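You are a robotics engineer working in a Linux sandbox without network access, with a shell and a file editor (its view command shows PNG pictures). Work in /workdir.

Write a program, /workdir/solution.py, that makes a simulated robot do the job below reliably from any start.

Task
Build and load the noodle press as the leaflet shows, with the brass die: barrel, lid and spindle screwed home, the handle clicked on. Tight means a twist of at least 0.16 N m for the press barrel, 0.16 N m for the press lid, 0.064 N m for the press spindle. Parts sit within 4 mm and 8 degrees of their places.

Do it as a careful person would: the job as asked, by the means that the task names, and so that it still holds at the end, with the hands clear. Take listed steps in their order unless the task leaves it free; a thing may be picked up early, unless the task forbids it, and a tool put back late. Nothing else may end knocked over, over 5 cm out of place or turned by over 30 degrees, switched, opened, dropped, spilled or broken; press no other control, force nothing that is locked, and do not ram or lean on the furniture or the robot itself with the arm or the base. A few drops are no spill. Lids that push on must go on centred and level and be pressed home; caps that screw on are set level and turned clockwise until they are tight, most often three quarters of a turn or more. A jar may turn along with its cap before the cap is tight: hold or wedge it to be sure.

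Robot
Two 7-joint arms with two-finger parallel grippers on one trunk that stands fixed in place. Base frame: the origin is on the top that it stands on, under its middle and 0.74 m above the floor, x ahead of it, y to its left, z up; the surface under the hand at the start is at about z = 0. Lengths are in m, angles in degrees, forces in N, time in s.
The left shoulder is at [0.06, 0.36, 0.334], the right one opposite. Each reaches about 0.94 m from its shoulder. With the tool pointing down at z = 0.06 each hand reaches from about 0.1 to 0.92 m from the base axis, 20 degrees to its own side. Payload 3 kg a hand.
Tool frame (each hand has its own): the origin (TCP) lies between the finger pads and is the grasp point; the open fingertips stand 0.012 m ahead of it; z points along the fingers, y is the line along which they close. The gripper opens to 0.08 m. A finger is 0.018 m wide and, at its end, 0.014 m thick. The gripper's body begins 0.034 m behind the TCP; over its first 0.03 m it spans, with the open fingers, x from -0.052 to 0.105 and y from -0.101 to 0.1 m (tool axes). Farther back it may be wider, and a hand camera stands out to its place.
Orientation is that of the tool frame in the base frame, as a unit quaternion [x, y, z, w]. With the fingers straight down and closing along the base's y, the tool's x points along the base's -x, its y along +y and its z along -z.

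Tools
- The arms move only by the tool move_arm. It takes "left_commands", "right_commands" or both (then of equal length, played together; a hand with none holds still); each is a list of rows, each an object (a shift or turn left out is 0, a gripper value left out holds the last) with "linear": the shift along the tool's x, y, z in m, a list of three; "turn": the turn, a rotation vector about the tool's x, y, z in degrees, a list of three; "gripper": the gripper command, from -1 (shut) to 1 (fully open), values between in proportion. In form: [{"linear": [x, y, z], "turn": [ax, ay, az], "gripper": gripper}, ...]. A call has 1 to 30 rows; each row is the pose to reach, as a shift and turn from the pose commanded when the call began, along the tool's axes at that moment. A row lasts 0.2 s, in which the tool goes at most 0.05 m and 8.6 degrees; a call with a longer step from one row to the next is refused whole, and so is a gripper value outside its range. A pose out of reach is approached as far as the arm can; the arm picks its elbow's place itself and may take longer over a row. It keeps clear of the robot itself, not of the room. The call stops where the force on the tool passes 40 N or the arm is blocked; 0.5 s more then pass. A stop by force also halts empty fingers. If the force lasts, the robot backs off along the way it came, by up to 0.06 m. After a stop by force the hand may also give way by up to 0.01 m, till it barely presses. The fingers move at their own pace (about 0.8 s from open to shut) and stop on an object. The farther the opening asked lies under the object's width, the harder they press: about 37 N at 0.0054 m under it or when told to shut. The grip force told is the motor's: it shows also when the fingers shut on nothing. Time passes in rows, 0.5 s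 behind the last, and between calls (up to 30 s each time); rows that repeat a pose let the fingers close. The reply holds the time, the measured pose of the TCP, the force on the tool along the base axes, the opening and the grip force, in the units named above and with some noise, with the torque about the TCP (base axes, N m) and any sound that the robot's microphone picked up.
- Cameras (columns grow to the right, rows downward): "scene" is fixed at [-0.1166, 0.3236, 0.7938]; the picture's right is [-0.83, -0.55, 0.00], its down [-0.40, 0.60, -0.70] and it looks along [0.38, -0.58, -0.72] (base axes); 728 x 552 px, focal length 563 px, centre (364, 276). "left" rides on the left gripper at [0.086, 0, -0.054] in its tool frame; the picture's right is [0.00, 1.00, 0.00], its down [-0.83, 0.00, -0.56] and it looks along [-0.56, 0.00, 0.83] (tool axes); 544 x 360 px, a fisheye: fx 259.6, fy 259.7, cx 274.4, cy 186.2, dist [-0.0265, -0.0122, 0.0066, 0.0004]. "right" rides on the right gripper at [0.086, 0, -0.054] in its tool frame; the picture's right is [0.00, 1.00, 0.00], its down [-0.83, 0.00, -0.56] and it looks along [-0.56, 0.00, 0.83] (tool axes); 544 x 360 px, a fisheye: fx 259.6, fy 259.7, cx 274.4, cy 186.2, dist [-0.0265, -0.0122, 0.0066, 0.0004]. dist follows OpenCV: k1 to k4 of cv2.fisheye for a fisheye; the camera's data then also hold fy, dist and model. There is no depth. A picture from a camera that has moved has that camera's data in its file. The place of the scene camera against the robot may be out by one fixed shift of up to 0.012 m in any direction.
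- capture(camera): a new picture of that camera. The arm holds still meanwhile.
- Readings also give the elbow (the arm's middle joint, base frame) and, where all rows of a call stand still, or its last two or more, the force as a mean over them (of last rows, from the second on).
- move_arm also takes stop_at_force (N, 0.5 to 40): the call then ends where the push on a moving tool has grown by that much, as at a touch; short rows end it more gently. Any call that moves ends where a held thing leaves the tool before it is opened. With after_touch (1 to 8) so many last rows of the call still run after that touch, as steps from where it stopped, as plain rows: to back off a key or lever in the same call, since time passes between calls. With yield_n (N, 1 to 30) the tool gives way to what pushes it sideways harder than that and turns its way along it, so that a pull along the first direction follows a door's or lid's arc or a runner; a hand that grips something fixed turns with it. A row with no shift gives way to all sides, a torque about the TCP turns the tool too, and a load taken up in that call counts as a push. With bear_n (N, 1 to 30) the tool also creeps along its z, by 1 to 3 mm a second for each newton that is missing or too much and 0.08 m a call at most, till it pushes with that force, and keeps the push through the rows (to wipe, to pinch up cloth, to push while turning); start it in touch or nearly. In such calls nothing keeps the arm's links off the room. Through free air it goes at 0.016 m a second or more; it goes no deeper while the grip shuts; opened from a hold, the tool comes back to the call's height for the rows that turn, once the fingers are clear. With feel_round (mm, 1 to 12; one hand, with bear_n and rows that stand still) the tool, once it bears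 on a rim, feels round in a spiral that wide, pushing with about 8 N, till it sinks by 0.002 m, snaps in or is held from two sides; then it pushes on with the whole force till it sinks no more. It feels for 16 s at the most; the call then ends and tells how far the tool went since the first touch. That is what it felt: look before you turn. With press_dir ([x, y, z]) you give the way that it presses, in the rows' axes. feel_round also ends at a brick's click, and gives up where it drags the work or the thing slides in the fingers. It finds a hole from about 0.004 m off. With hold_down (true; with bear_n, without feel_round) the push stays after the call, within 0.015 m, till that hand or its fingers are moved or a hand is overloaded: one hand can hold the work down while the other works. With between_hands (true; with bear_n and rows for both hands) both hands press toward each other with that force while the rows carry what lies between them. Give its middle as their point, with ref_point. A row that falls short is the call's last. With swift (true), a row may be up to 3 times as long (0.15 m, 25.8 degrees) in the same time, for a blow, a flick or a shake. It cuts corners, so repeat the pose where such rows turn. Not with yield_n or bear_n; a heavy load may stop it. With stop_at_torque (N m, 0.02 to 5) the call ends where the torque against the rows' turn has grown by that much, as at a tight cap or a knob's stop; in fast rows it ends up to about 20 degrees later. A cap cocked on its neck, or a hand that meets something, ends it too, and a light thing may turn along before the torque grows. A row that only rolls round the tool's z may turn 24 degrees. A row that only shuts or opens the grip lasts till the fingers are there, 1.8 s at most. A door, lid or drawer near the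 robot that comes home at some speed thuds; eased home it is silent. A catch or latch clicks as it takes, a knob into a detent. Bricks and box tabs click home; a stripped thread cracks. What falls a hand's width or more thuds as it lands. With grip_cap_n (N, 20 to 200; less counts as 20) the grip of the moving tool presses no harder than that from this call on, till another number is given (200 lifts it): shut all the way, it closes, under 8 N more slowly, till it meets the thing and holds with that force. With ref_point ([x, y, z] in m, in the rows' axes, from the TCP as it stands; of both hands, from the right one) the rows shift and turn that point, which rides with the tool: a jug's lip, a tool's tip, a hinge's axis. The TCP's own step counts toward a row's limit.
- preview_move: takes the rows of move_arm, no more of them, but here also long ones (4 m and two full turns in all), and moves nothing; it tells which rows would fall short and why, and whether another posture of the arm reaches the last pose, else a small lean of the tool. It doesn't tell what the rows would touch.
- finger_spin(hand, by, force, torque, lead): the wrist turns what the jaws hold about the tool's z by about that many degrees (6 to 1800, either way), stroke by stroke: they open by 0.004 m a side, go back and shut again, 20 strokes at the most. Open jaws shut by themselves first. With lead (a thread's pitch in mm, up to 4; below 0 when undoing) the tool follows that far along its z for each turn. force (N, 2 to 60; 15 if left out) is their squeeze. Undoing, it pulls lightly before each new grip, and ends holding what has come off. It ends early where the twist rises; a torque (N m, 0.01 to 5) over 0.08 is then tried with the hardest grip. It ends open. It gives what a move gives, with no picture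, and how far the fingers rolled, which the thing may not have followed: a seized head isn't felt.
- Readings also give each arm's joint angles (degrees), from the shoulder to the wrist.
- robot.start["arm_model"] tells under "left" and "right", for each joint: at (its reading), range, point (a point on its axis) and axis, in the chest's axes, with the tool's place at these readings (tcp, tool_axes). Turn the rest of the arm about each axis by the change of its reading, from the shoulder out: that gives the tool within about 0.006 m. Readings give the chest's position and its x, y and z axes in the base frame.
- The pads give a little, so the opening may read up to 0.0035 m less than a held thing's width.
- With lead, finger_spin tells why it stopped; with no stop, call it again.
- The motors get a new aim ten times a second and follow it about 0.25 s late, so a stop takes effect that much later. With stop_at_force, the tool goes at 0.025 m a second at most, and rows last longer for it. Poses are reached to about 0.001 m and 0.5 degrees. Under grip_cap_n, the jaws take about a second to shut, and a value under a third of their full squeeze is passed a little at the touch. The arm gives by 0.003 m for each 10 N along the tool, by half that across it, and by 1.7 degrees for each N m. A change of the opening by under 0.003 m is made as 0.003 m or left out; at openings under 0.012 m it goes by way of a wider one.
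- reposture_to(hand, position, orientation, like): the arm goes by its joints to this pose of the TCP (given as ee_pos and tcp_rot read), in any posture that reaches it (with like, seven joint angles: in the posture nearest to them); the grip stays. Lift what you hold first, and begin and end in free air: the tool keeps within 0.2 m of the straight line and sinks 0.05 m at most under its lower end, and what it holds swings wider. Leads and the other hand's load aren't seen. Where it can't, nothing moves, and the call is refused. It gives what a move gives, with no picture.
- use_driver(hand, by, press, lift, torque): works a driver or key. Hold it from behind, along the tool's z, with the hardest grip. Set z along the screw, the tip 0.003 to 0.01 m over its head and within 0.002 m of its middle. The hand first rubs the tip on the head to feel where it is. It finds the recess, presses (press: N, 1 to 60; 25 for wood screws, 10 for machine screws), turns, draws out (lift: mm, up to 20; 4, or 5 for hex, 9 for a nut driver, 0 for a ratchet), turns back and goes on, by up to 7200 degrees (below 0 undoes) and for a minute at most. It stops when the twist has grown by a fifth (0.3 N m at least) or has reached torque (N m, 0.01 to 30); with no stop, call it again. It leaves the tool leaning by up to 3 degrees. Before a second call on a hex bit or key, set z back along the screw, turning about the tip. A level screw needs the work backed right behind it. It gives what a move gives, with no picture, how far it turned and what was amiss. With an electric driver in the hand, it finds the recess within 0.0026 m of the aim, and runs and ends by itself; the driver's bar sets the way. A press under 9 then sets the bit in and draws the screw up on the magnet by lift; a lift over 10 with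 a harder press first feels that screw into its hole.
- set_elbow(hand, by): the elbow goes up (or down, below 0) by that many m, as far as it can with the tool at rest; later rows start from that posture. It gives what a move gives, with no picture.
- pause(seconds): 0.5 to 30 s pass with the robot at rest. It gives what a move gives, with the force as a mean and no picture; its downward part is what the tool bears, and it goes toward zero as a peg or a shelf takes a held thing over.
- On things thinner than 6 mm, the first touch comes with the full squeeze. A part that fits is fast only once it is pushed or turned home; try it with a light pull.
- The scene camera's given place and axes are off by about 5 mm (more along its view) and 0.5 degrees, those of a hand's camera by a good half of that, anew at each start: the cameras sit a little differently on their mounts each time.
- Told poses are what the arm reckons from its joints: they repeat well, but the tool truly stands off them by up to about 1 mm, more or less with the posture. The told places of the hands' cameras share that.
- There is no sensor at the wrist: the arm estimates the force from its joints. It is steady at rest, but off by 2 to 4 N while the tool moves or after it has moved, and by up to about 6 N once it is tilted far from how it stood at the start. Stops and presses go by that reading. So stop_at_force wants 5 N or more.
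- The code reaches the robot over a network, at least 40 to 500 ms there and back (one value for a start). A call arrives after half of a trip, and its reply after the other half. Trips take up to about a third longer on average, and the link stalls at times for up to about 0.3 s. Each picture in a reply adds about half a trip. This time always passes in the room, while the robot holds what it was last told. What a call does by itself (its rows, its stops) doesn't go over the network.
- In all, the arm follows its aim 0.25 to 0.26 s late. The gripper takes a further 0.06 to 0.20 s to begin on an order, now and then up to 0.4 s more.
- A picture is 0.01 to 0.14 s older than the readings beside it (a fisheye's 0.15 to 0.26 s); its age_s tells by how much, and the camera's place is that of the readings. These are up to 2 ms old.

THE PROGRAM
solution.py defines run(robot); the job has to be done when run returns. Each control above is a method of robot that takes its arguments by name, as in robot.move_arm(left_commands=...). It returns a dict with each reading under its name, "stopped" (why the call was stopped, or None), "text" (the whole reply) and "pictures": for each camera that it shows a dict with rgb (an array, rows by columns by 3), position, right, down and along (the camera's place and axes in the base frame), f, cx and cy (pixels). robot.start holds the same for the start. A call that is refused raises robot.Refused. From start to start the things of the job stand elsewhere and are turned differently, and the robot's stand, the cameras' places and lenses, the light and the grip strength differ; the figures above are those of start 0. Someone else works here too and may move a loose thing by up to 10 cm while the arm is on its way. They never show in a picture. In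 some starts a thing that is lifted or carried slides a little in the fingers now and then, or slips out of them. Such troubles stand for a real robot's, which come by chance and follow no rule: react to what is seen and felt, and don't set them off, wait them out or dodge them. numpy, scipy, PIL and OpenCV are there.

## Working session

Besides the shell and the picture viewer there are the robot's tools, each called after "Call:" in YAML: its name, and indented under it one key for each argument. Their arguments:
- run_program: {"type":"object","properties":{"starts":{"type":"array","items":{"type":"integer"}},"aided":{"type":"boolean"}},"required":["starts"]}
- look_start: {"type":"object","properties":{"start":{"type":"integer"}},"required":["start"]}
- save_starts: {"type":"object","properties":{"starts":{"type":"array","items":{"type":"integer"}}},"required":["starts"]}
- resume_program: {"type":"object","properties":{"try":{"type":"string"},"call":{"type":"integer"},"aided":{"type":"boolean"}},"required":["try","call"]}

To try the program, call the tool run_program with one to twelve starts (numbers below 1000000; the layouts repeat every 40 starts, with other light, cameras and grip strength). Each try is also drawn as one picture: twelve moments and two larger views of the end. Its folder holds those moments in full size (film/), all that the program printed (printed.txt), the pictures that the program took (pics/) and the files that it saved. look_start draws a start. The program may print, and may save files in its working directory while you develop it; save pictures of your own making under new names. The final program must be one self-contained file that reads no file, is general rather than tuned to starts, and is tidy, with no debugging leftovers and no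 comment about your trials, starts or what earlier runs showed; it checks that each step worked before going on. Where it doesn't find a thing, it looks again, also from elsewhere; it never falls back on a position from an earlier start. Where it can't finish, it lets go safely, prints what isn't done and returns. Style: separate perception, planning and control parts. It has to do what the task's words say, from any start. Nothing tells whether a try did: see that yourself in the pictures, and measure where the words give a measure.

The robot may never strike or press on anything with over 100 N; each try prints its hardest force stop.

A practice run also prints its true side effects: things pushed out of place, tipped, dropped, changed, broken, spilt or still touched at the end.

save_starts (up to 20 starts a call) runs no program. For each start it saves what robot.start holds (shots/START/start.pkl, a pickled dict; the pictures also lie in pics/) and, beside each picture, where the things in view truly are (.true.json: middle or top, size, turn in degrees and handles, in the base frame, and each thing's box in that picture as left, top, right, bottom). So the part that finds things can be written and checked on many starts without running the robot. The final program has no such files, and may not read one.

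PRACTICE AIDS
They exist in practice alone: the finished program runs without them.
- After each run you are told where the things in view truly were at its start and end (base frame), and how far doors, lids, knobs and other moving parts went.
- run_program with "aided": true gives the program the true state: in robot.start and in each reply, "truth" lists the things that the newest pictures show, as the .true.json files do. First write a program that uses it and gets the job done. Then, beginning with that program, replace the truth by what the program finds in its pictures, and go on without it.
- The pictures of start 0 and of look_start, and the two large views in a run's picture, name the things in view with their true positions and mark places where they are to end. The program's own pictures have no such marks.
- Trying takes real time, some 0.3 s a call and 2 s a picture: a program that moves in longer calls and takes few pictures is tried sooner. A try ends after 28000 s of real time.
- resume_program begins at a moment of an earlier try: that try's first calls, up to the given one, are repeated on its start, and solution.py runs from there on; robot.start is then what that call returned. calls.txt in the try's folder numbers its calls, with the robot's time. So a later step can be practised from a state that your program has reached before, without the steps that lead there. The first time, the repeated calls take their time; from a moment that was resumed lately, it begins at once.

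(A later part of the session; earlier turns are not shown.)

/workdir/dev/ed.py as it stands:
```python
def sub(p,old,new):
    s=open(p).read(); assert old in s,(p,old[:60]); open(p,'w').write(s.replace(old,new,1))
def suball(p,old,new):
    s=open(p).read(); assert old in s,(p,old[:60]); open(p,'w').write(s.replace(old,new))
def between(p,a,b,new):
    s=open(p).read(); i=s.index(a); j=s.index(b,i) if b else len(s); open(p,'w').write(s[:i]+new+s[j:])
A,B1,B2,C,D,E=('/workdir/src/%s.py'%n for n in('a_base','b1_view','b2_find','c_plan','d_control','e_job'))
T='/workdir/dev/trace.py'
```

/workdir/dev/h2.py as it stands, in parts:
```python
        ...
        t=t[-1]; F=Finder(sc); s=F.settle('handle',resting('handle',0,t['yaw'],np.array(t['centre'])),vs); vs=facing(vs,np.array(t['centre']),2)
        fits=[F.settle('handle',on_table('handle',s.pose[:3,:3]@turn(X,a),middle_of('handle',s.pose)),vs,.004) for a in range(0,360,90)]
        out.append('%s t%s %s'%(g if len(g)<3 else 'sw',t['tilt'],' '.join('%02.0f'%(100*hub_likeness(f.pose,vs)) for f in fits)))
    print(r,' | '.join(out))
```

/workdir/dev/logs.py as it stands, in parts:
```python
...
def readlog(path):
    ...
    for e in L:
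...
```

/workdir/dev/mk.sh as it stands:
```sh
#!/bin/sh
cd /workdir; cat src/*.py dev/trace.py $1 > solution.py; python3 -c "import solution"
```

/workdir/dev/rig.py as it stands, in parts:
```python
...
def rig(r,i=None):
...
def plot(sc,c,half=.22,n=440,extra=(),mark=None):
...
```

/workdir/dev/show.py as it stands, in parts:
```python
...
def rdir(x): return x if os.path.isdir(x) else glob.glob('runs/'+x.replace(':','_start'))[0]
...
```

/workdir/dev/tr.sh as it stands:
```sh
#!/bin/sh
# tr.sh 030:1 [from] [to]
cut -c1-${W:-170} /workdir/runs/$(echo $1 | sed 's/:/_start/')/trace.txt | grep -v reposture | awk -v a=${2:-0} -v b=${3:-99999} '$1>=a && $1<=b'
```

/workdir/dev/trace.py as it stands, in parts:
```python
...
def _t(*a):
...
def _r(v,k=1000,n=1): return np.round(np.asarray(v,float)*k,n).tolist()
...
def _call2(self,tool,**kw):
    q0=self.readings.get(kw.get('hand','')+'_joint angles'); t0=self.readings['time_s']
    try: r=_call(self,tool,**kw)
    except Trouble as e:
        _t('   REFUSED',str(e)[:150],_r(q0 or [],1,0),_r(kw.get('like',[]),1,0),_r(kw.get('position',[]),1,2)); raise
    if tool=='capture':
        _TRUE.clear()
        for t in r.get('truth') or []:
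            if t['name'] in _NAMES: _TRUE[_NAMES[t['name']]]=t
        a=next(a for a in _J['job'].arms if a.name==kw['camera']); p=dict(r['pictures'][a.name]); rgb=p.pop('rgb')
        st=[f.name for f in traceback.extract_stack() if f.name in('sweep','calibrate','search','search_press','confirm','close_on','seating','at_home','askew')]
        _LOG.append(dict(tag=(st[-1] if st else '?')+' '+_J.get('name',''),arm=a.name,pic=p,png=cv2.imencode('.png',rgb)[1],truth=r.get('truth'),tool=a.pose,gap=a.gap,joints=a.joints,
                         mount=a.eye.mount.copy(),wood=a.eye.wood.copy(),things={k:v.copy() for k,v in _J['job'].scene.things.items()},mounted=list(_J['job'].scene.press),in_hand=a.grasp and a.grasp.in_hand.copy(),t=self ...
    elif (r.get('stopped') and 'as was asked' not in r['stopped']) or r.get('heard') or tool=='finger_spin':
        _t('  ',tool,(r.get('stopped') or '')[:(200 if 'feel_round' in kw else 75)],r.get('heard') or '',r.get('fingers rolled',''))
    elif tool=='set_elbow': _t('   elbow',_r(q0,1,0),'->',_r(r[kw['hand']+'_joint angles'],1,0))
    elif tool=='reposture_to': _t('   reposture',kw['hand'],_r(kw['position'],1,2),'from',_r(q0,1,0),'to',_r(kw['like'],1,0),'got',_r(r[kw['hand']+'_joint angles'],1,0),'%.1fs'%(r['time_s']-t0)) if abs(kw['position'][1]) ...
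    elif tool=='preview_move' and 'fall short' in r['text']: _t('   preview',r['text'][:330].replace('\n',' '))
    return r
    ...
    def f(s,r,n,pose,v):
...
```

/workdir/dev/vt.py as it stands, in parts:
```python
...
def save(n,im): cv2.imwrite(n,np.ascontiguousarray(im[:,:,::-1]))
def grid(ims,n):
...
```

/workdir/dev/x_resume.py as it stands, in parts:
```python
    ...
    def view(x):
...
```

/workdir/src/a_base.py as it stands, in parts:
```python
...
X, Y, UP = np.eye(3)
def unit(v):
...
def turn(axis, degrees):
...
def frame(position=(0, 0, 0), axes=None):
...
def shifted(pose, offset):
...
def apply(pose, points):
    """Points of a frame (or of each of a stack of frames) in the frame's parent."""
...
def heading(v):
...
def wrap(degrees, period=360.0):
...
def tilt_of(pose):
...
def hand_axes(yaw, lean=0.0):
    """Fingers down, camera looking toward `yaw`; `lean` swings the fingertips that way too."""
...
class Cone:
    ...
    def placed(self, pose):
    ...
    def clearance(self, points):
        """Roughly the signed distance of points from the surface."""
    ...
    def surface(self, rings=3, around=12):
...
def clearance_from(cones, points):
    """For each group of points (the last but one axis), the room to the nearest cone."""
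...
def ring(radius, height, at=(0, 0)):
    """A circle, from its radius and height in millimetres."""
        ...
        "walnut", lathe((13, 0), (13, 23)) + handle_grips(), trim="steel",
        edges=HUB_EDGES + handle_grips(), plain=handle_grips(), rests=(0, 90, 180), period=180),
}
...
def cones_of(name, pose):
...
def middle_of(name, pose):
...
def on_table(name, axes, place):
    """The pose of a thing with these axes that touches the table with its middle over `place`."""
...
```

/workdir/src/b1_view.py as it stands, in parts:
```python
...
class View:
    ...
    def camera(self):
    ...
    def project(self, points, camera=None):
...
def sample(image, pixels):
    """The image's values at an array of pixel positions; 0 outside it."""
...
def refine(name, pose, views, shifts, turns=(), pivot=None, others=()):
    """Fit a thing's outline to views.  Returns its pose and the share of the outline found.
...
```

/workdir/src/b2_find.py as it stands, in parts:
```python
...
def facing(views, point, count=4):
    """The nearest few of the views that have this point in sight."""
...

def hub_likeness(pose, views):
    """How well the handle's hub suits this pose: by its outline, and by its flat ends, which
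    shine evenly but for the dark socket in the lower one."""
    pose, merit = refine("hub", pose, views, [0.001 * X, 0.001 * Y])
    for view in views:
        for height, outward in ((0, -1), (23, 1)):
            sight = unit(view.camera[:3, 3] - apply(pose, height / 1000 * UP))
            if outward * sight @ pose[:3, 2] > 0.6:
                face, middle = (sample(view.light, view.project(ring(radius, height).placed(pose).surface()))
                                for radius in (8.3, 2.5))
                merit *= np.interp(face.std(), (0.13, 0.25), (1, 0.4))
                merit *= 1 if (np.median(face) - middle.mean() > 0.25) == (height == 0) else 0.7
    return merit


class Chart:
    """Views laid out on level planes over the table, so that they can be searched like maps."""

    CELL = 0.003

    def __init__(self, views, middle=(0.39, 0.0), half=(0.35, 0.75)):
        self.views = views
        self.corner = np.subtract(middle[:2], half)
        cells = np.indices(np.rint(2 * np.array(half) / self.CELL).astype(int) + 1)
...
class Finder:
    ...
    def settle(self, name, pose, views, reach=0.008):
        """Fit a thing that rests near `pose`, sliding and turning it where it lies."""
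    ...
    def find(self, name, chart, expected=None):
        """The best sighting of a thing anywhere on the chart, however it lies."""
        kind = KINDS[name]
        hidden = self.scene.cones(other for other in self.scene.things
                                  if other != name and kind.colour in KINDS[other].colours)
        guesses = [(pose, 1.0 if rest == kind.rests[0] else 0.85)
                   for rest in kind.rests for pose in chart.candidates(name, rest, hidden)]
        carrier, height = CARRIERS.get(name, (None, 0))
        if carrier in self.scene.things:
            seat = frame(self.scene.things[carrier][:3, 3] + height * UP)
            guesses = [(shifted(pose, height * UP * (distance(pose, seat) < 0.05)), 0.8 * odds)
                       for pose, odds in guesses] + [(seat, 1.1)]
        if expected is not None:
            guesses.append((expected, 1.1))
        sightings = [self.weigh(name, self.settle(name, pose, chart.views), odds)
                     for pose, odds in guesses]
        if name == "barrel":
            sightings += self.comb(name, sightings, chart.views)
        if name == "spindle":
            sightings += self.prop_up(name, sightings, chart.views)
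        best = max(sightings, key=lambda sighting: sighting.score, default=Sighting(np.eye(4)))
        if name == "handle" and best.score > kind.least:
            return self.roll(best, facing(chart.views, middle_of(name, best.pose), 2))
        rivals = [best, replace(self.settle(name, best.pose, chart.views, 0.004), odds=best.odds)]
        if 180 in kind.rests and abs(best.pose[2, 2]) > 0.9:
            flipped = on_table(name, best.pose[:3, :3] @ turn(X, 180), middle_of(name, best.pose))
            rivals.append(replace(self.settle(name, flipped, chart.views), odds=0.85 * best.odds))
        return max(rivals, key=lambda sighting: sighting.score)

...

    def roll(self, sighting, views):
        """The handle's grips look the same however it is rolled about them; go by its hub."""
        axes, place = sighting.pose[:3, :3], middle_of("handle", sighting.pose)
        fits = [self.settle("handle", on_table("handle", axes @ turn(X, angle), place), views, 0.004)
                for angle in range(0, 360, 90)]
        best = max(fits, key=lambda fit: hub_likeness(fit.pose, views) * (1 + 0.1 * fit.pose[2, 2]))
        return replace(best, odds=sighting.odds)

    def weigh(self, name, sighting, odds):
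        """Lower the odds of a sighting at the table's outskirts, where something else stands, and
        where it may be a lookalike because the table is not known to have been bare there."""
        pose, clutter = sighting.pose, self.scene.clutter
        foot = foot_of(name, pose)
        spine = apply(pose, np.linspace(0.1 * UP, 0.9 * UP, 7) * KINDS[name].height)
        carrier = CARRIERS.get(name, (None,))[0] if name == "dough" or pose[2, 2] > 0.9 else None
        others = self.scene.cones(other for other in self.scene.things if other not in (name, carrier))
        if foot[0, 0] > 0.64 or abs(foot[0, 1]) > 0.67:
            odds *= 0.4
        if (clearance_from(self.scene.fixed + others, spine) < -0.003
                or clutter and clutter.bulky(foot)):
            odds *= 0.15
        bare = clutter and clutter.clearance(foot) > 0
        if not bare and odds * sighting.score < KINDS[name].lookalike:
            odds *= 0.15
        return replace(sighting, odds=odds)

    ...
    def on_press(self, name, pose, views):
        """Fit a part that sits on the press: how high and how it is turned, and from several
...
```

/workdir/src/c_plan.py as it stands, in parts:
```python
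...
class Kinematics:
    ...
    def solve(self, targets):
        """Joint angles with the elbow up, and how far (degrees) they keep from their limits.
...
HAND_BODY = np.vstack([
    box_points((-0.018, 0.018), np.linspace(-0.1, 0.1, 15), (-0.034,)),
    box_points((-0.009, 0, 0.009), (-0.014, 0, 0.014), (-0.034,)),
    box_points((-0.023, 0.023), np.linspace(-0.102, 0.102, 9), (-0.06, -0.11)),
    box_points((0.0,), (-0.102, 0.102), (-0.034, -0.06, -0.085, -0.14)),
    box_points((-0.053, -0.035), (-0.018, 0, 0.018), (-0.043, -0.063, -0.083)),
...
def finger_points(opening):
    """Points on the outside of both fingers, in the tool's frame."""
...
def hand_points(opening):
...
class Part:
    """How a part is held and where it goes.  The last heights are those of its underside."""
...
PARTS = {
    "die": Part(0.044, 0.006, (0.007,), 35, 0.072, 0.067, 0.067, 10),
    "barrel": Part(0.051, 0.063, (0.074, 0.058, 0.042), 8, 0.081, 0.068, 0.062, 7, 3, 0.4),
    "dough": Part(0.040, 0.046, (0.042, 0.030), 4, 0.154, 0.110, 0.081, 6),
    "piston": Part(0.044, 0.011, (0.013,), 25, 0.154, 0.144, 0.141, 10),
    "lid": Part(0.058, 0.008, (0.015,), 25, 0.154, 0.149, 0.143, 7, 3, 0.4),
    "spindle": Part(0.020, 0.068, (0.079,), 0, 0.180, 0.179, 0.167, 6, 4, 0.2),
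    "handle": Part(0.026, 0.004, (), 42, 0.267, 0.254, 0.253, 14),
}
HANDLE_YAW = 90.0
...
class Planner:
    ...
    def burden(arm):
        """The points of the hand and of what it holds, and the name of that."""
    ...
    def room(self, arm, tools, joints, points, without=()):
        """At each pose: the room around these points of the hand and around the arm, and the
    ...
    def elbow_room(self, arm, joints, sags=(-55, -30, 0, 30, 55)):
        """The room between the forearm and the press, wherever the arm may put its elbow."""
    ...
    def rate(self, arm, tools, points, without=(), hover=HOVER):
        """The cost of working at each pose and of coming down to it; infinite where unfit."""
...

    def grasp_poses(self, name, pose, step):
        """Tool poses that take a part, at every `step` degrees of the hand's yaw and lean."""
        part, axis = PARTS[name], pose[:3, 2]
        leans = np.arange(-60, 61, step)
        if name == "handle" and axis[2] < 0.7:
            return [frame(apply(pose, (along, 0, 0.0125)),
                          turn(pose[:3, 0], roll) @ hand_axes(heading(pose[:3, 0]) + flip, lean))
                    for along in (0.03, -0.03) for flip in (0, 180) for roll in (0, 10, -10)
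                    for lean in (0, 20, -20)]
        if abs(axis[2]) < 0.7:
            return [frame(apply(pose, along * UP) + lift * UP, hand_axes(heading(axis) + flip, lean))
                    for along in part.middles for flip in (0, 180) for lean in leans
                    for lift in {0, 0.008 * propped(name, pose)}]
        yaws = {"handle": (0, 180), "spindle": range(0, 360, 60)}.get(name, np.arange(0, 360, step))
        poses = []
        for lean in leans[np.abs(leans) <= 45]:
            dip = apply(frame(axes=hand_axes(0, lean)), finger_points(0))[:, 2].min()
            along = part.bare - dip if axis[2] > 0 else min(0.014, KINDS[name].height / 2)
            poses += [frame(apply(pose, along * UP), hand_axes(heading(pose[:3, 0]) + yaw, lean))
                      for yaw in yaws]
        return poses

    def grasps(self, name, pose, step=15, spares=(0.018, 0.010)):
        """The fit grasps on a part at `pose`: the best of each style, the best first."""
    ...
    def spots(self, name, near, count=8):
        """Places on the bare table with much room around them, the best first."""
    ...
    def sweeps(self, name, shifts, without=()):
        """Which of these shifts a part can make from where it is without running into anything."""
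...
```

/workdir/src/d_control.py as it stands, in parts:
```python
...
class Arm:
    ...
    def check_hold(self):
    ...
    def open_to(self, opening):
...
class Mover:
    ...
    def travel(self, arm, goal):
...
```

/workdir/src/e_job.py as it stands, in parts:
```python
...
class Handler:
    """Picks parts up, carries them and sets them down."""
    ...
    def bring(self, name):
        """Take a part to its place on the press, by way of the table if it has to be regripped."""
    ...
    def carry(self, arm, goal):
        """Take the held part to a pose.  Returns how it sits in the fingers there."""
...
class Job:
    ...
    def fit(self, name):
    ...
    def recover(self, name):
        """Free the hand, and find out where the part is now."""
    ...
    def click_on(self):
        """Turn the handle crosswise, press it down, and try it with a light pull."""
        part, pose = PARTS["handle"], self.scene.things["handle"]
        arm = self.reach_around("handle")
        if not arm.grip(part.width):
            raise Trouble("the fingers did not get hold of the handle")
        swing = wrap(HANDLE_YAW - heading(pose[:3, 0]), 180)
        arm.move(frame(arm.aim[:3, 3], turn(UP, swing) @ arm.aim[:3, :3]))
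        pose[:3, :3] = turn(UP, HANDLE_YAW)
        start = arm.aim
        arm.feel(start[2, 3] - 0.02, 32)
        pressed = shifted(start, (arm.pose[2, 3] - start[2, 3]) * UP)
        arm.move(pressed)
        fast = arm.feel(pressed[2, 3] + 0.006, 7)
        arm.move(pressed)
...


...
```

View /workdir/runs/057_start48/film.png

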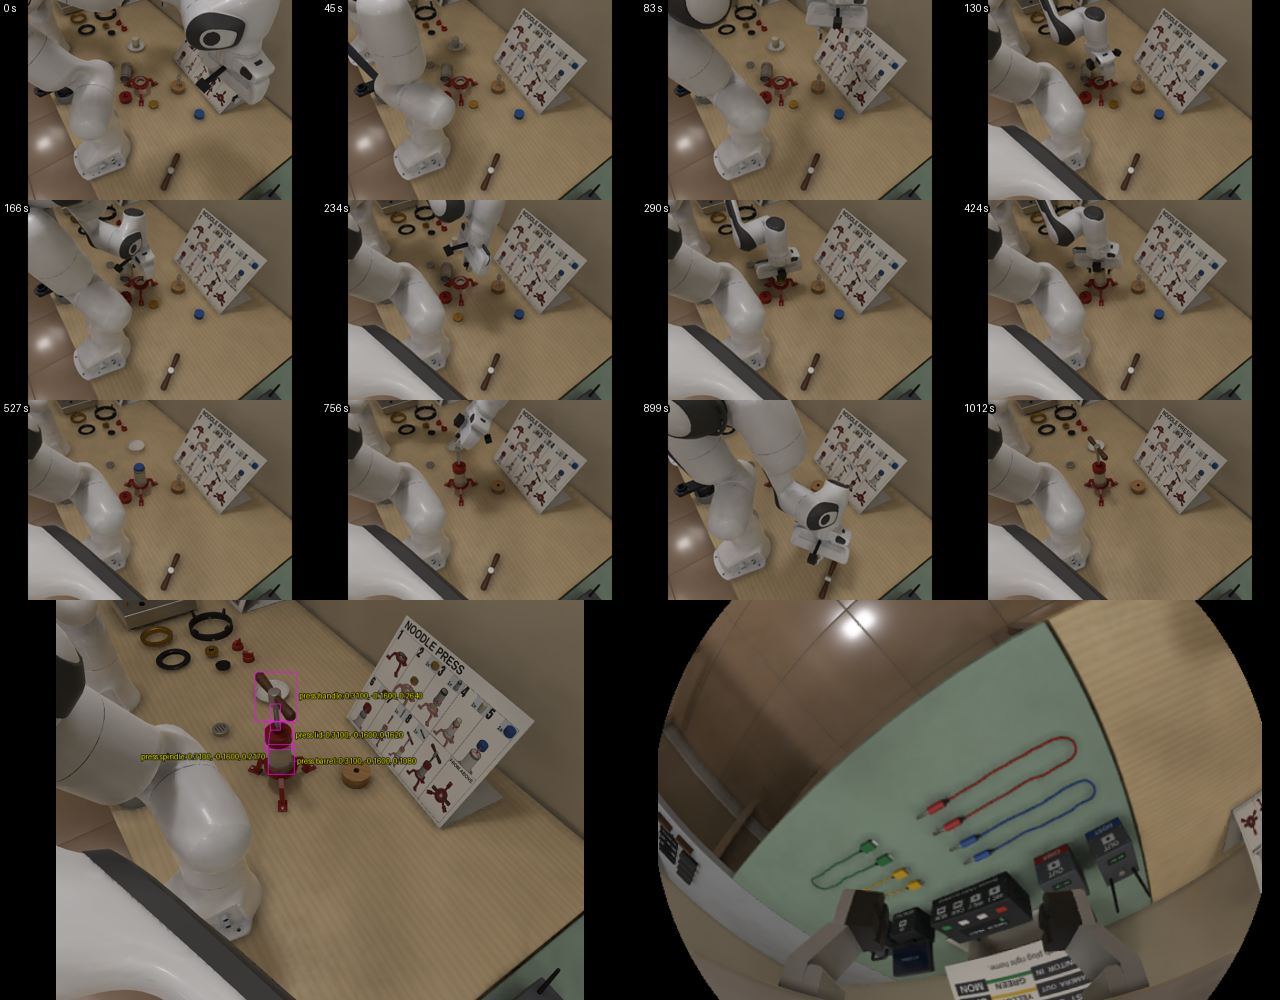

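```bash
cd /workdir && cat > /tmp/e1.py <<'EOF'
exec(open('/workdir/dev/ed.py').read())
between(B2,'def hub_likeness(pose, views):','class Chart:','''def hub_likeness(pose, view):
    """How well the handle's hub suits this pose: by its outline, and by its flat ends, which
    shine evenly but for the dark socket in the lower one."""
    pose, _ = refine("handle", pose, [view], [0.008 * X, 0.008 * Y])
    pose, merit = refine("hub", pose, [view], [0.001 * X, 0.001 * Y])
    for height, outward in ((0, -1), (23, 1)):
        sight = unit(view.camera[:3, 3] - apply(pose, height / 1000 * UP))
        if outward * sight @ pose[:3, 2] > 0.6:
            face, middle = (sample(view.light, view.project(circle.placed(pose).surface()))
                            for circle in (ring(8.3, height), ring(2.5, height)))
            merit *= np.interp(face.std(), (0.13, 0.25), (1, 0.4))
            merit *= 1 if (np.median(face) - middle.mean() > 0.25) == (height == 0) else 0.7
    return merit


''')
between(B2,'    def roll(self, sighting, views):','    def weigh(','''    def roll(self, sighting, views):
        """The handle's grips look the same however it is rolled about them; go by its hub."""
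        axes, place = sighting.pose[:3, :3], middle_of("handle", sighting.pose)
        poses = [on_table("handle", axes @ turn(X, angle), place) for angle in range(0, 360, 90)]
        pose = max(poses, key=lambda pose: (1 + 0.1 * pose[2, 2]) * sum(
            hub_likeness(pose, view) for view in facing(views, place, 2)))
        return replace(self.settle("handle", pose, views, 0.004), odds=sighting.odds)

''')
sub(B2,'''return self.roll(best, facing(chart.views, middle_of(name, best.pose), 2))''','''return self.roll(best, chart.views)''')
sub(E,'''        swing = wrap(HANDLE_YAW - heading(pose[:3, 0]), 180)
''','''        sighting = self.lookout.finder.on_press("handle", pose, [arm.view()])
        swing = wrap(HANDLE_YAW - heading((sighting.pose if sighting.support > 0.25 else pose)[:3, 0]), 180)
''')
sub(T,"'at_home','askew')","'at_home','askew','click_on')")
p='/workdir/dev/h2.py'
sub(p,'''fits=[F.settle('handle',on_table('handle',s.pose[:3,:3]@turn(X,a),middle_of('handle',s.pose)),vs,.004) for a in range(0,360,90)]''','''fits=[on_table('handle',s.pose[:3,:3]@turn(X,a),middle_of('handle',s.pose)) for a in range(0,360,90)]''')
sub(p,'''100*hub_likeness(f.pose,vs)''','''100*np.mean([hub_likeness(f,v) for v in vs])''')
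EOF
python3 /tmp/e1.py; grep -n "def between" -A6 dev/ed.py; dev/mk.sh; python3 dev/h2.py 056:48 050:9 050:49 050:84
cat > dev/x_loop.py <<'EOF'


# dev only: let the part fall again and again, in random attitudes
_rng=np.random.default_rng(); _set_in=Handler.set_in
def _fall(self,arm,goal):
    n=arm.grasp.name; pl=self.planner; pts,_=pl.burden(arm); best=None
    self.carry(arm,shifted(goal,.06*UP))
    want=_rng.choice(_J['cfg'].get('tilts',[70,90,120,170])); h=_rng.uniform(.04,.08)
    for spot in pl.spots(n,np.array([.38,.25*arm.side,0]),3):
        axes=[hand_axes(y,l)@turn(X,r) for y in range(0,360,45) for l in range(-90,91,30) for r in ((-80,-60,0,60,80) if n=='handle' else (0,))]
        tools=np.array([frame(spot,a) for a in axes]); tools[:,2,3]+=h-apply(tools,pts)[...,2].min(axis=1)
        tilt=np.array([tilt_of(t@arm.grasp.in_hand) for t in tools])
        c=pl.rate(arm,tools,pts,(n,))*.2+np.abs(tilt-want)/10+_rng.uniform(0,1,len(tools))+3*(np.abs(tools[:,2,1])>.9)
        if best is None or c.min()<best[0]: best=(c.min(),tools[np.argmin(c)])
    self.mover.travel(arm,best[1]); _t('DROP',n,'tilt %.0f'%tilt_of(best[1]@arm.grasp.in_hand),_r(best[1][:3,3]))
    g=arm.grasp; arm.open_to(.08); arm.grasp=g; arm.check_hold()
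def _body(J,cfg):
    _J['cfg']=cfg; Handler.set_in=_fall; n=cfg['name']
    for k in range(cfg.get('count',6)):
        try: J.recover(n); J.handler.bring(n)
        except Trouble as t: pass
    Handler.set_in=_set_in; J.recover(n); J.fit(n)
EOF
echo '{"run":"056:48","index":61,"name":"handle","count":8}' > dev/resume.json; dev/mk.sh "dev/x_resume.py dev/x_loop.py"
```

```text
5:def between(p,a,b,new):
6-    s=open(p).read(); i=s.index(a); j=s.index(b,i) if b else len(s); open(p,'w').write(s[:i]+new+s[j:])
7-A,B1,B2,C,D,E=('/workdir/src/%s.py'%n for n in('a_base','b1_view','b2_find','c_plan','d_control','e_job'))
8-T='/workdir/dev/trace.py'
056:48 sw t0 72 46 31 51 | [59] t0 54 28 29 28 | [61, 62] t90 22 52 11 42 | [63] t90 17 48 07 38 | [79, 80] t88 25 61 16 47 | [81] t88 17 45 09 31 | [97, 98] t88 25 61 16 45 | [99] t88 17 50 09 37 | [115, 116] t0 65 45 29 48 | [117, 118] t0 67 50 30 43 | [119] t0 63 30 25 28
050:9 sw t0 72 56 32 52 | [48] t0 60 21 26 20
050:49 sw t0 70 53 29 50 | [44] t0 64 28 25 20 | [45, 46] t0 63 32 29 35 | [47] t0 60 24 30 24
050:84 sw t0 75 51 34 60 | [43] t0 59 28 25 34
```

Call:
resume_program:
  try: "056_start48"
  call: 379
  aided: true

```text
start 48: the program ran to its end; ended at 2158 s after 713 calls; force stops 0; side effects: none; picture: runs/058_start48/film.png
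truly, at the start (base frame, m): brass vermicelli die middle [0.313, -0.268, 0.007], turned -30.0 degrees; rice dough roll middle [0.454, 0.144, 0.034], turned 81.0 degrees; press piston middle [0.453, -0.429, 0.012], turned 105.0 degrees; press barrel middle [0.296, -0.036, 0.03], turned 56.0 degrees; press lid middle [0.222, -0.165, 0.019], turned -20.0 degrees; press spindle middle [0.467, -0.249, 0.056], turned -51.0 degrees; press handle middle [0.199, -0.569, 0.012], turned 32.0 degrees; leaflet middle [0.651, -0.276, 0.133], turned -95.0 degrees; spindle block middle [0.467, -0.249, 0.015], turned 129.0 degrees; dough saucer middle [0.454, 0.144, 0.007], turned 81.0 degrees; steel ribbon die middle [0.26, 0.08, 0.007], turned -90.0 degrees
truly, at the end (base frame, m): press barrel middle [0.31, -0.16, 0.108], turned 30.0 degrees; press lid middle [0.31, -0.16, 0.162], turned -80.0 degrees; press spindle middle [0.31, -0.16, 0.217], turned -52.0 degrees; press handle middle [0.338, -0.359, 0.074], turned 123.0 degrees
Stopped the handle is not to be seen
```

```bash
cd /workdir && W=150 dev/tr.sh 058:48 | grep -v -e "move_arm stopped in row 1 " | cut -c1-150
```

```text
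 905.7 RECOVER handle [0.212, -0.569, 0.166]
 919.3  see 1 handle 0.60 True err [1.0, 1.2, 0.0] tilt 90/90 yaw 32/32.0
 919.3  plan handle right press lean 10->80 open 0.036 cost 2.3 cpu 0.9
 931.5  see 2 handle 0.50 True err [-0.6, 0.1, -0.0] tilt 90/90 yaw 32/32.0
 945.2  gripped 3 0.36/1.00 moved [-1.4, 0.0, -0.0] 0.0 deg err [-1.9, -0.4, 0.0] tilt 90/88 yaw 32/32.0 gap 0.0174 
 951.9    move_arm stopped in row 21 (right hand): the held thing left the tool; the commanded thud 
 955.3 TROUBLE the handle slipped out of the fingers
 955.3 RECOVER handle [0.342, -0.492, 0.273]
 974.0  see 5 handle 0.65 True err [0.9, 0.5, -0.5] tilt 0/0 yaw 102/102.0
 974.0  plan handle right press lean 30->30 open 0.044 cost 2.8 cpu 0.1
 982.3  see 6 handle 0.72 True err [0.7, -1.0, -0.5] tilt 0/0 yaw 102/102.0
 991.9  gripped 7 0.62/1.00 moved [-0.6, 0.0, -0.3] 0.0 deg err [0.2, -1.6, -0.5] tilt 0/0 yaw 102/102.0 gap 0.0251 
 993.4    move_arm stopped in row 5 (right hand): the held thing left the tool; the commanded   
 996.8 TROUBLE the handle slipped out of the fingers
 996.8 RECOVER handle [0.286, -0.476, 0.058]
1017.2  see 9 handle 0.66 True err [0.6, 0.4, -0.5] tilt 0/0 yaw 103/103.0
1017.2  plan handle right press lean 30->30 open 0.044 cost 3.0 cpu 0.1
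1023.0  see 10 handle 0.47 True err [0.3, 0.2, -0.5] tilt 0/0 yaw 103/103.0
1036.6  gripped 11 0.35/1.00 moved [0.2, -0.0, -0.1] 0.0 deg err [0.2, -0.1, -0.5] tilt 0/0 yaw 103/103.0 gap 0.0251 
1043.9  slide 12 0.31 [0.5, 0.0, 0.5] 0.6 deg err [-0.6, -0.3, -1.4] tilt 1/0 yaw 105/105.0 (before err [-0.6, -0.3, -0.8] tilt 0/0 yaw 105/105.0)
1053.8 DROP handle tilt 90 [340.0, -360.0, 119.9]
1058.3 TROUBLE the handle slipped out of the fingers
1058.3 RECOVER handle [0.339, -0.36, 0.119]
1076.2  see 14 block 0.83 True err [0.8, -0.2, 0.0] tilt 0/0
1076.2  see 14 handle 0.00 False err [-340.7, 355.5, -62.5] tilt 0/90 yaw -2/123.0
1087.1  on_press 16 0.12/0.02 moved [-1.5, 2.2, -8.8] 24.3 deg err [-26.1, 200.4, 199.3] tilt 0/90 yaw 114/123.0 gap 0.0797 
1087.1  on_press 16 0.11/0.02 moved [-6.1, -1.5, -2.8] 0.7 deg err [-20.9, 197.6, 207.3] tilt 0/90 yaw 91/123.0 gap 0.0797 
1130.1  see 24 handle 0.00 False err [-341.6, 354.6, -62.5] tilt 0/90 yaw -8/123.0
1177.3  see 32 handle 0.00 False err [-341.6, 354.6, -62.5] tilt 0/90 yaw -8/123.0
1227.9  see 40 handle 0.00 False err [-341.6, 354.6, -62.5] tilt 0/90 yaw -8/123.0
1227.9 TROUBLE the handle is not to be seen
1227.9 RECOVER handle [0.38, 0.5, 0.359]
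1255.6  see 42 handle 0.07 False err [0.6, 64.2, -62.5] tilt 0/90 yaw 90/123.0
1268.2  on_press 44 0.11/0.02 moved [0.0, 3.8, -4.8] 25.3 deg err [-27.9, 201.6, 195.3] tilt 0/90 yaw 115/123.0 gap 0.0797 
1268.2  on_press 44 0.12/0.02 moved [-5.9, -4.3, -3.5] 1.3 deg err [-20.7, 194.8, 208.0] tilt 0/90 yaw 91/123.0 gap 0.0797 
1313.1  see 52 handle 0.00 False err [-341.6, 354.9, -62.5] tilt 0/90 yaw -5/123.0
1361.0  see 60 handle 0.00 False err [-341.6, 354.9, -62.5] tilt 0/90 yaw -5/123.0
1411.4  see 68 handle 0.00 False err [-341.6, 354.9, -62.5] tilt 0/90 yaw -5/123.0
1411.4 TROUBLE the handle is not to be seen
1411.4 RECOVER handle [0.38, 0.5, 0.36]
1439.1  see 70 handle 0.07 False err [46.7, 46.9, -62.5] tilt 0/90 yaw 46/123.0
1451.0  on_press 72 0.11/0.02 moved [-1.6, 3.4, -10.0] 10.6 deg err [-26.2, 201.6, 200.5] tilt 0/90 yaw 101/123.0 gap 0.0797 
1451.0  on_press 72 0.11/0.02 moved [-6.1, -1.8, -3.3] 0.8 deg err [-20.9, 197.2, 207.8] tilt 0/90 yaw 91/123.0 gap 0.0797 
1495.7  see 80 handle 0.00 False err [-339.6, 354.7, -62.5] tilt 0/90 yaw -7/123.0
1543.0  see 88 handle 0.00 False err [-339.6, 354.7, -62.5] tilt 0/90 yaw -7/123.0
1592.9  see 96 handle 0.00 False err [-339.6, 354.7, -62.5] tilt 0/90 yaw -7/123.0
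1592.9 TROUBLE the handle is not to be seen
1592.9 RECOVER handle [0.38, 0.5, 0.36]
1621.1  see 98 handle 0.02 False err [47.5, 45.2, -62.5] tilt 0/90 yaw 45/123.0
1633.0  on_press 100 0.12/0.02 moved [-0.2, 1.3, -8.9] 25.5 deg err [-27.3, 199.3, 199.4] tilt 0/90 yaw 115/123.0 gap 0.0797 
1633.0  on_press 100 0.11/0.02 moved [-5.7, -4.4, -2.5] 0.0 deg err [-20.8, 194.7, 207.0] tilt 0/90 yaw 90/123.0 gap 0.0797 
1677.7  see 108 handle 0.00 False err [-338.1, 357.5, -62.0] tilt 180/90 yaw -7/123.0
1725.3  see 116 handle 0.00 False err [-338.1, 357.5, -62.0] tilt 180/90 yaw -7/123.0
1775.9  see 124 handle 0.00 False err [-338.1, 357.5, -62.0] tilt 180/90 yaw -7/123.0
1775.9 TROUBLE the handle is not to be seen
1775.9 RECOVER handle [0.38, 0.5, 0.36]
1803.0  see 126 handle 0.08 False err [1.8, 64.9, -61.0] tilt 90/90 yaw 90/123.0
1815.1  on_press 128 0.11/0.02 moved [-0.3, 1.7, -8.6] 26.0 deg err [-27.2, 199.7, 199.1] tilt 0/90 yaw 116/123.0 gap 0.0797 
1815.1  on_press 128 0.11/0.02 moved [-5.8, -1.1, -3.4] 0.5 deg err [-21.3, 197.9, 207.9] tilt 0/90 yaw 91/123.0 gap 0.0797 
1860.1  see 136 handle 0.00 False err [-342.6, 358.3, -62.5] tilt 0/90 yaw -5/123.0
1908.4  see 144 handle 0.00 False err [-342.6, 358.3, -62.5] tilt 0/90 yaw -5/123.0
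1958.5  see 152 handle 0.00 False err [-342.6, 358.3, -62.5] tilt 0/90 yaw -5/123.0
1958.5 TROUBLE the handle is not to be seen
1958.5 RECOVER handle [0.38, 0.5, 0.36]
1986.2  see 154 handle 0.07 False err [49.4, 44.0, -62.5] tilt 0/90 yaw 42/123.0
1998.2  on_press 156 0.11/0.02 moved [-1.8, 1.7, -10.8] 24.2 deg err [-25.7, 199.9, 201.3] tilt 0/90 yaw 114/123.0 gap 0.0797 
1998.2  on_press 156 0.12/0.02 moved [-6.0, -2.8, -3.6] 0.3 deg err [-20.8, 196.2, 208.1] tilt 0/90 yaw 90/123.0 gap 0.0797 
2043.6  see 164 handle 0.00 False err [-340.0, 354.2, -62.5] tilt 0/90 yaw -10/123.0
2091.9  see 172 handle 0.00 False err [-340.0, 354.2, -62.5] tilt 0/90 yaw -10/123.0
2143.0  see 180 handle 0.00 False err [-340.0, 354.2, -62.5] tilt 0/90 yaw -10/123.0
2143.0 TROUBLE the handle is not to be seen
2157.7 END
```

```bash
cd /workdir && cat > /tmp/e1.py <<'EOF'
exec(open('/workdir/dev/ed.py').read())
sub(A,'''rests=(0, 90, 180), period=180),''','''rests=(0, 90, 180), period=180,
        least=0.15),''')
sub('/workdir/dev/x_loop.py','''+3*(np.abs(tools[:,2,1])>.9)''','''+3*(np.abs(tools[:,2,1])>.9)+20*(n=='handle')*(np.abs((tools@arm.grasp.in_hand)[:,2,0])>.75)''')
sub('/workdir/dev/x_loop.py','''        except Trouble as t: pass''','''        except Trouble as t:
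            if 'not to be seen' in str(t): raise''')
EOF
python3 /tmp/e1.py; dev/mk.sh "dev/x_resume.py dev/x_loop.py"
```

```text
(no output)
```

Call:
resume_program:
  try: "056_start48"
  call: 379
  aided: true

```text
start 48: the program ran to its end; ended at 1546 s after 271 calls; force stops 0; side effects: none; picture: runs/059_start48/film.png
truly, at the start (base frame, m): brass vermicelli die middle [0.313, -0.268, 0.007], turned -30.0 degrees; rice dough roll middle [0.454, 0.144, 0.034], turned 81.0 degrees; press piston middle [0.453, -0.429, 0.012], turned 105.0 degrees; press barrel middle [0.296, -0.036, 0.03], turned 56.0 degrees; press lid middle [0.222, -0.165, 0.019], turned -20.0 degrees; press spindle middle [0.467, -0.249, 0.056], turned -51.0 degrees; press handle middle [0.199, -0.569, 0.012], turned 32.0 degrees; leaflet middle [0.651, -0.276, 0.133], turned -95.0 degrees; spindle block middle [0.467, -0.249, 0.015], turned 129.0 degrees; dough saucer middle [0.454, 0.144, 0.007], turned 81.0 degrees; steel ribbon die middle [0.26, 0.08, 0.007], turned -90.0 degrees
truly, at the end (base frame, m): press barrel middle [0.31, -0.16, 0.108], turned 30.0 degrees; press lid middle [0.31, -0.16, 0.162], turned -80.0 degrees; press spindle middle [0.31, -0.16, 0.217], turned -52.0 degrees; press handle middle [0.164, -0.311, 0.012], turned 100.0 degrees
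Trying again, as the handle can't be taken where it lies.
Trying again, as the handle can't be taken where it lies.
Trying again, as the handle can't be taken where it lies.
Trying again, as the handle can't be taken where it lies.
Trying again, as the handle can't be taken where it lies.
Trying again, as the handle can't be taken where it lies.
Trying again, as the handle can't be taken where it lies.
Trying again, as the handle can't be taken where it lies.
Trying again, as the handle can't be taken where it lies.
Stopped the handle could not be fitted
```

```bash
cd /workdir && W=150 dev/tr.sh 059:48 | grep -v -e "move_arm stopped in row 1 " -e RECOVER -e "slipped out" | cut -c1-140
```

```text
 919.2  see 1 handle 0.60 True err [1.0, 1.2, 0.0] tilt 90/90 yaw 32/32.0
 919.2  plan handle right press lean 10->80 open 0.036 cost 2.3 cpu 0.7
 931.5  see 2 handle 0.50 True err [-0.6, 0.1, 0.0] tilt 90/90 yaw 32/32.0
 940.9  gripped 3 0.37/1.00 moved [-1.4, 0.0, -0.0] 0.0 deg err [-1.8, -0.6, 0.0] tilt 90/89 yaw 32/32.0 gap 0.0174 
 953.4  slide 4 0.25 [2.5, 0.0, -2.9] 0.8 deg err [2.7, -4.0, 2.2] tilt 0/2 yaw -90/-90.0 (before err [-0.1, -1.6, 1.7] tilt 0/2 yaw -90/-90
 963.5 DROP handle tilt 144 [400.0, -440.0, 158.9]
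 964.9    move_arm  thud 
 989.7  see 6 handle 0.63 True err [0.6, -0.7, 0.0] tilt 90/90 yaw 23/24.0
 989.7  plan handle right press lean 22->81 open 0.036 cost 3.9 cpu 0.4
 997.3    elbow [27.0, -23.0, -28.0, 163.0, -32.0, 58.0, 2.0] -> [8.0, -21.0, -8.0, 164.0, -24.0, 54.0, -4.0]
 999.1  see 7 handle 0.52 True err [0.7, -1.6, -0.0] tilt 90/90 yaw 24/24.0
1008.1  gripped 8 0.41/1.00 moved [-0.5, 0.0, -0.2] 0.0 deg err [1.2, -0.5, 0.0] tilt 90/89 yaw 24/22.0 gap 0.0170 
1014.1    move_arm stopped in row 17 (right hand): the held thing left the tool; the commanded thud 
1037.2  see 10 block 0.82 True err [0.7, -1.1, 0.0] tilt 0/0
1037.2  see 10 handle 0.53 True err [1.0, -0.3, -0.5] tilt 0/0 yaw 94/94.0
1037.2  plan handle NONE
1037.2  shove handle left push [107.4, -204.3, 24.4] [19.5, -29.0, 0.0] lean 35 swing -90 cpu 6.2
1064.8    elbow [50.0, -12.0, 15.0, 139.0, 47.0, 57.0, -110.0] -> [50.0, -12.0, 15.0, 139.0, 47.0, 57.0, -110.0]
1068.7  see 11 handle 0.43 True err [1.0, -3.0, -0.5] tilt 0/0 yaw 94/94.0
1099.3  see 13 handle 0.64 True err [2.1, -0.9, -0.5] tilt 0/0 yaw 94/94.0
1099.3  plan handle NONE
1099.3  shove handle left push [159.3, -197.1, 23.8] [2.3, -34.9, 0.0] lean 20 swing -30 cpu 5.8
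1099.3   no cross left [0.23, -0.32, 0.26] [68.0, 39.0, 0.0, 74.0, 34.0, 80.0, 63.0] -> [0.16, -0.2, 0.08] [82.0, 25.0, 1.0, 129.0, 51.0, 14
1118.8    elbow [69.0, 12.0, 11.0, 134.0, 29.0, 20.0, -62.0] -> [69.0, 12.0, 11.0, 134.0, 29.0, 20.0, -62.0]
1122.0  see 14 handle 0.49 True err [0.9, -1.0, -0.5] tilt 0/0 yaw 94/94.0
1150.3  see 16 handle 0.69 True err [1.9, -0.5, -0.5] tilt 0/0 yaw 100/100.0
1150.3  plan handle NONE
1150.3 TROUBLE the handle can't be taken where it lies
1178.0  see 18 handle 0.70 True err [1.8, -0.4, -0.5] tilt 0/0 yaw 100/100.0
1178.0  plan handle NONE
1178.0 TROUBLE the handle can't be taken where it lies
1205.2  see 20 handle 0.71 True err [1.7, -0.7, -0.5] tilt 0/0 yaw 100/100.0
1205.2  plan handle NONE
1205.2 TROUBLE the handle can't be taken where it lies
1231.9  see 22 handle 0.70 True err [2.0, -0.7, -0.5] tilt 0/0 yaw 100/100.0
1231.9  plan handle NONE
1231.9 TROUBLE the handle can't be taken where it lies
1259.3  see 24 handle 0.69 True err [2.0, -0.7, -0.5] tilt 0/0 yaw 100/100.0
1259.3  plan handle NONE
1259.3 TROUBLE the handle can't be taken where it lies
1285.4  see 26 handle 0.71 True err [1.9, -0.6, -0.5] tilt 0/0 yaw 100/100.0
1285.4  plan handle NONE
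1285.4 TROUBLE the handle can't be taken where it lies
1311.5  see 28 handle 0.70 True err [1.8, -0.7, -0.5] tilt 0/0 yaw 100/100.0
1311.5 FIT handle
1311.5  plan handle NONE
1311.5 TROUBLE the handle can't be taken where it lies
1338.3  see 30 handle 0.69 True err [1.9, -0.9, -0.5] tilt 0/0 yaw 100/100.0
1338.3  plan handle NONE
1338.3 TROUBLE the handle can't be taken where it lies
1365.1  see 32 handle 0.70 True err [1.8, -0.8, -0.5] tilt 0/0 yaw 100/100.0
1365.1  plan handle NONE
1365.1 TROUBLE the handle can't be taken where it lies
1392.1  see 34 handle 0.70 True err [1.8, -0.7, -0.5] tilt 0/0 yaw 100/100.0
1392.1  plan handle NONE
1392.1 TROUBLE the handle can't be taken where it lies
1418.9  see 36 handle 0.69 True err [1.7, -0.8, -0.5] tilt 0/0 yaw 100/100.0
1418.9  plan handle NONE
1418.9 TROUBLE the handle can't be taken where it lies
1445.8  see 38 handle 0.69 True err [1.7, -0.7, -0.5] tilt 0/0 yaw 100/100.0
1445.8  plan handle NONE
1445.8 TROUBLE the handle can't be taken where it lies
1472.4  see 40 handle 0.70 True err [1.8, -0.7, -0.5] tilt 0/0 yaw 100/100.0
1472.4  plan handle NONE
1472.4 TROUBLE the handle can't be taken where it lies
1499.2  see 42 handle 0.70 True err [1.9, -0.6, -0.5] tilt 0/0 yaw 100/100.0
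1499.2  plan handle NONE
1499.2 TROUBLE the handle can't be taken where it lies
1525.9  see 44 handle 0.70 True err [1.8, -0.8, -0.5] tilt 0/0 yaw 100/100.0
1525.9  plan handle NONE
1525.9 TROUBLE the handle can't be taken where it lies
1525.9 TROUBLE the handle could not be fitted
1546.2 END
```

```bash
cd /workdir && python3 - <<'EOF'
import sys; sys.path.insert(0,'dev')
from show import *
from rig import rig,plot
sc,pl=rig('056:48',63); L=readlog(rdir('059:48')); ims=[]
for i in (11,14,17):
    sc.things['handle']=L[i]['things']['handle'] if i<17 else L[19]['things']['handle']; print(sc.things['handle'][:3,3]); ims.append(plot(sc,(.2,-.25),mark='handle',n=360))
ims.append(cv2.resize(L[17]['pic']['rgb'],(544,360))[:,92:452])
save('v/a.png',grid(ims,4))
EOF
```

```text
[ 0.163  -0.2993  0.    ]
[ 0.1641 -0.2999  0.    ]
[ 0.1658 -0.3114  0.    ]
```

View /workdir/v/a.png

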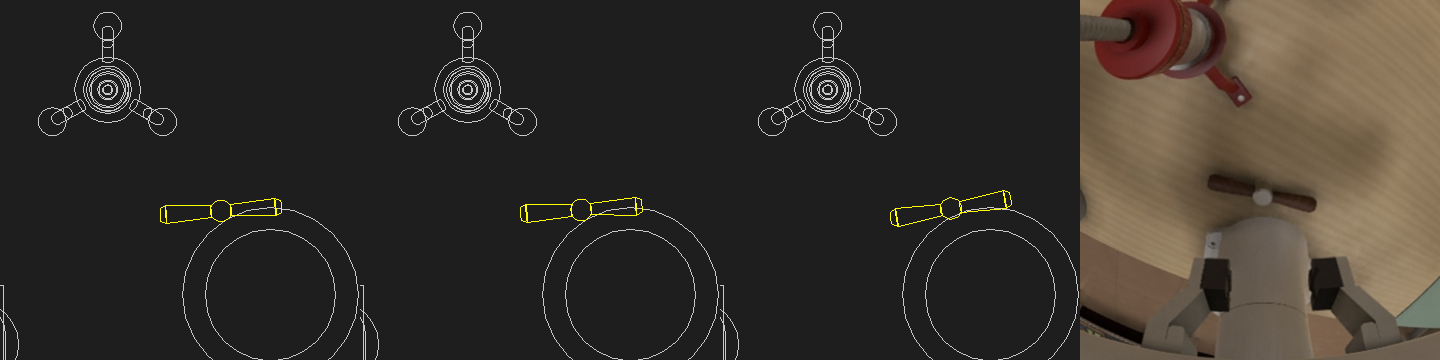

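```bash
cd /workdir && cat > /tmp/e1.py <<'EOF'
exec(open('/workdir/dev/ed.py').read())
between(C,'''    def grasp_poses(self, name, pose, step):''','''        if abs(axis[2]) < 0.7:''','''    def grasp_poses(self, name, pose, step):
        """Tool poses that take a part, at every `step` degrees of the hand's yaw and lean."""
        part, axis = PARTS[name], pose[:3, 2]
        leans = np.arange(-60, 61, step)
        if name == "handle" and (axis[2] < 0.7 or step < 15):
            return [frame(apply(pose, (way * along, 0, 0.0125)),
                          turn(pose[:3, 0], roll) @ hand_axes(heading(pose[:3, 0]) + flip, lean))
                    for along in part.middles for way in (1, -1) for flip in (0, 180)
                    for roll in (0, 10, -10) for lean in range(-40, 41, 20)]
''')
sub(C,'''Part(0.026, 0.004, (), 42''','''Part(0.026, 0.004, (0.03, 0.06), 42''')
EOF
cp src/c_plan.py /tmp/c_plan_keep.py; python3 /tmp/e1.py; python3 - <<'EOF'
import sys; sys.path.insert(0,'dev')
from show import *
from rig import rig,plot
sc,pl=rig('056:48',63); L=readlog(rdir('059:48')); ims=[]
for i in (11,19):
    sc.things['handle']=p=L[i]['things']['handle']
    print(pl.sweeps('handle',0.1*UP[None]))
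    for sp in (.018,.01):
        for g in pl.grasps('handle',p,5,(sp,))[:4]: print(i,sp,g.arm.name,round(g.cost,1),np.round(g.in_hand[:3,3],3),round(180-tilt_of(g.tool)))
EOF
```

```text
[ True]
[ True]
```

```bash
cd /workdir && python3 - <<'EOF'
import sys; sys.path.insert(0,'dev')
from show import *
from rig import rig,plot
sc,pl=rig('056:48',63); L=readlog(rdir('059:48')); ims=[]
sc.things['handle']=p=L[11]['things']['handle']
tools=np.array(pl.grasp_poses('handle',p,5)); pts=hand_points(.032)
lowest = apply(tools, finger_points(.032))[..., 2].min(axis=1); tools[:, 2, 3] += np.maximum(0.0025 - lowest, 0)
placed=apply(tools,pts); cl=sc.clearance(placed,('handle',)); own=clearance_from(cones_of('handle',p),apply(tools,HAND_BODY))
for k in np.flatnonzero((cl>0.0)&(own>0)):
    t=tools[k]; s='%s lean %.0f dir %s cl %.3f'%(np.round(t[:3,3],3),180-tilt_of(t),np.round(t[:2,2],1),cl[k])
    for arm in pl.arms:
        st=np.array([t,shifted(t,.06*UP)]); j,m=arm.kinematics.solve(st); room,low=pl.room(arm,st,j,pts,('handle',))
        s+=' | %s m %.0f room %.3f elbow %.3f'%(arm.name,m.min(),room.min(),pl.elbow_room(arm,j,(0,)).min())
    print(s)
EOF
```

```text
[ 0.159 -0.239  0.017] lean 40 dir [ 0.  -0.6] cl 0.008 | left m -1 room 0.008 elbow 0.125 | right m -1 room 0.008 elbow 0.125
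[ 0.159 -0.239  0.022] lean 41 dir [-0.1 -0.7] cl 0.009 | left m 1 room 0.009 elbow 0.055 | right m 3 room 0.009 elbow 0.055
[ 0.159 -0.239  0.022] lean 22 dir [-0.1 -0.4] cl 0.002 | left m -1 room 0.002 elbow 0.056 | right m -1 room 0.002 elbow 0.042
[ 0.159 -0.239  0.017] lean 20 dir [ 0.  -0.3] cl 0.001 | left m 30 room 0.001 elbow 0.067 | right m -1 room 0.001 elbow 0.043
[ 0.159 -0.239  0.017] lean 40 dir [ 0.  -0.6] cl 0.015 | left m -1 room 0.015 elbow 0.125 | right m -1 room 0.015 elbow 0.125
[ 0.159 -0.239  0.022] lean 22 dir [-0.1 -0.4] cl 0.002 | left m 39 room 0.002 elbow 0.125 | right m -1 room 0.002 elbow 0.042
[ 0.159 -0.239  0.022] lean 41 dir [-0.1 -0.7] cl 0.009 | left m 2 room 0.009 elbow 0.045 | right m 3 room 0.009 elbow 0.055
[ 0.159 -0.239  0.022] lean 22 dir [ 0.2 -0.3] cl 0.001 | left m 30 room -0.004 elbow 0.021 | right m -1 room 0.001 elbow 0.046
[ 0.159 -0.239  0.022] lean 41 dir [ 0.2 -0.6] cl 0.015 | left m -1 room -0.005 elbow 0.125 | right m -1 room 0.015 elbow 0.125
```

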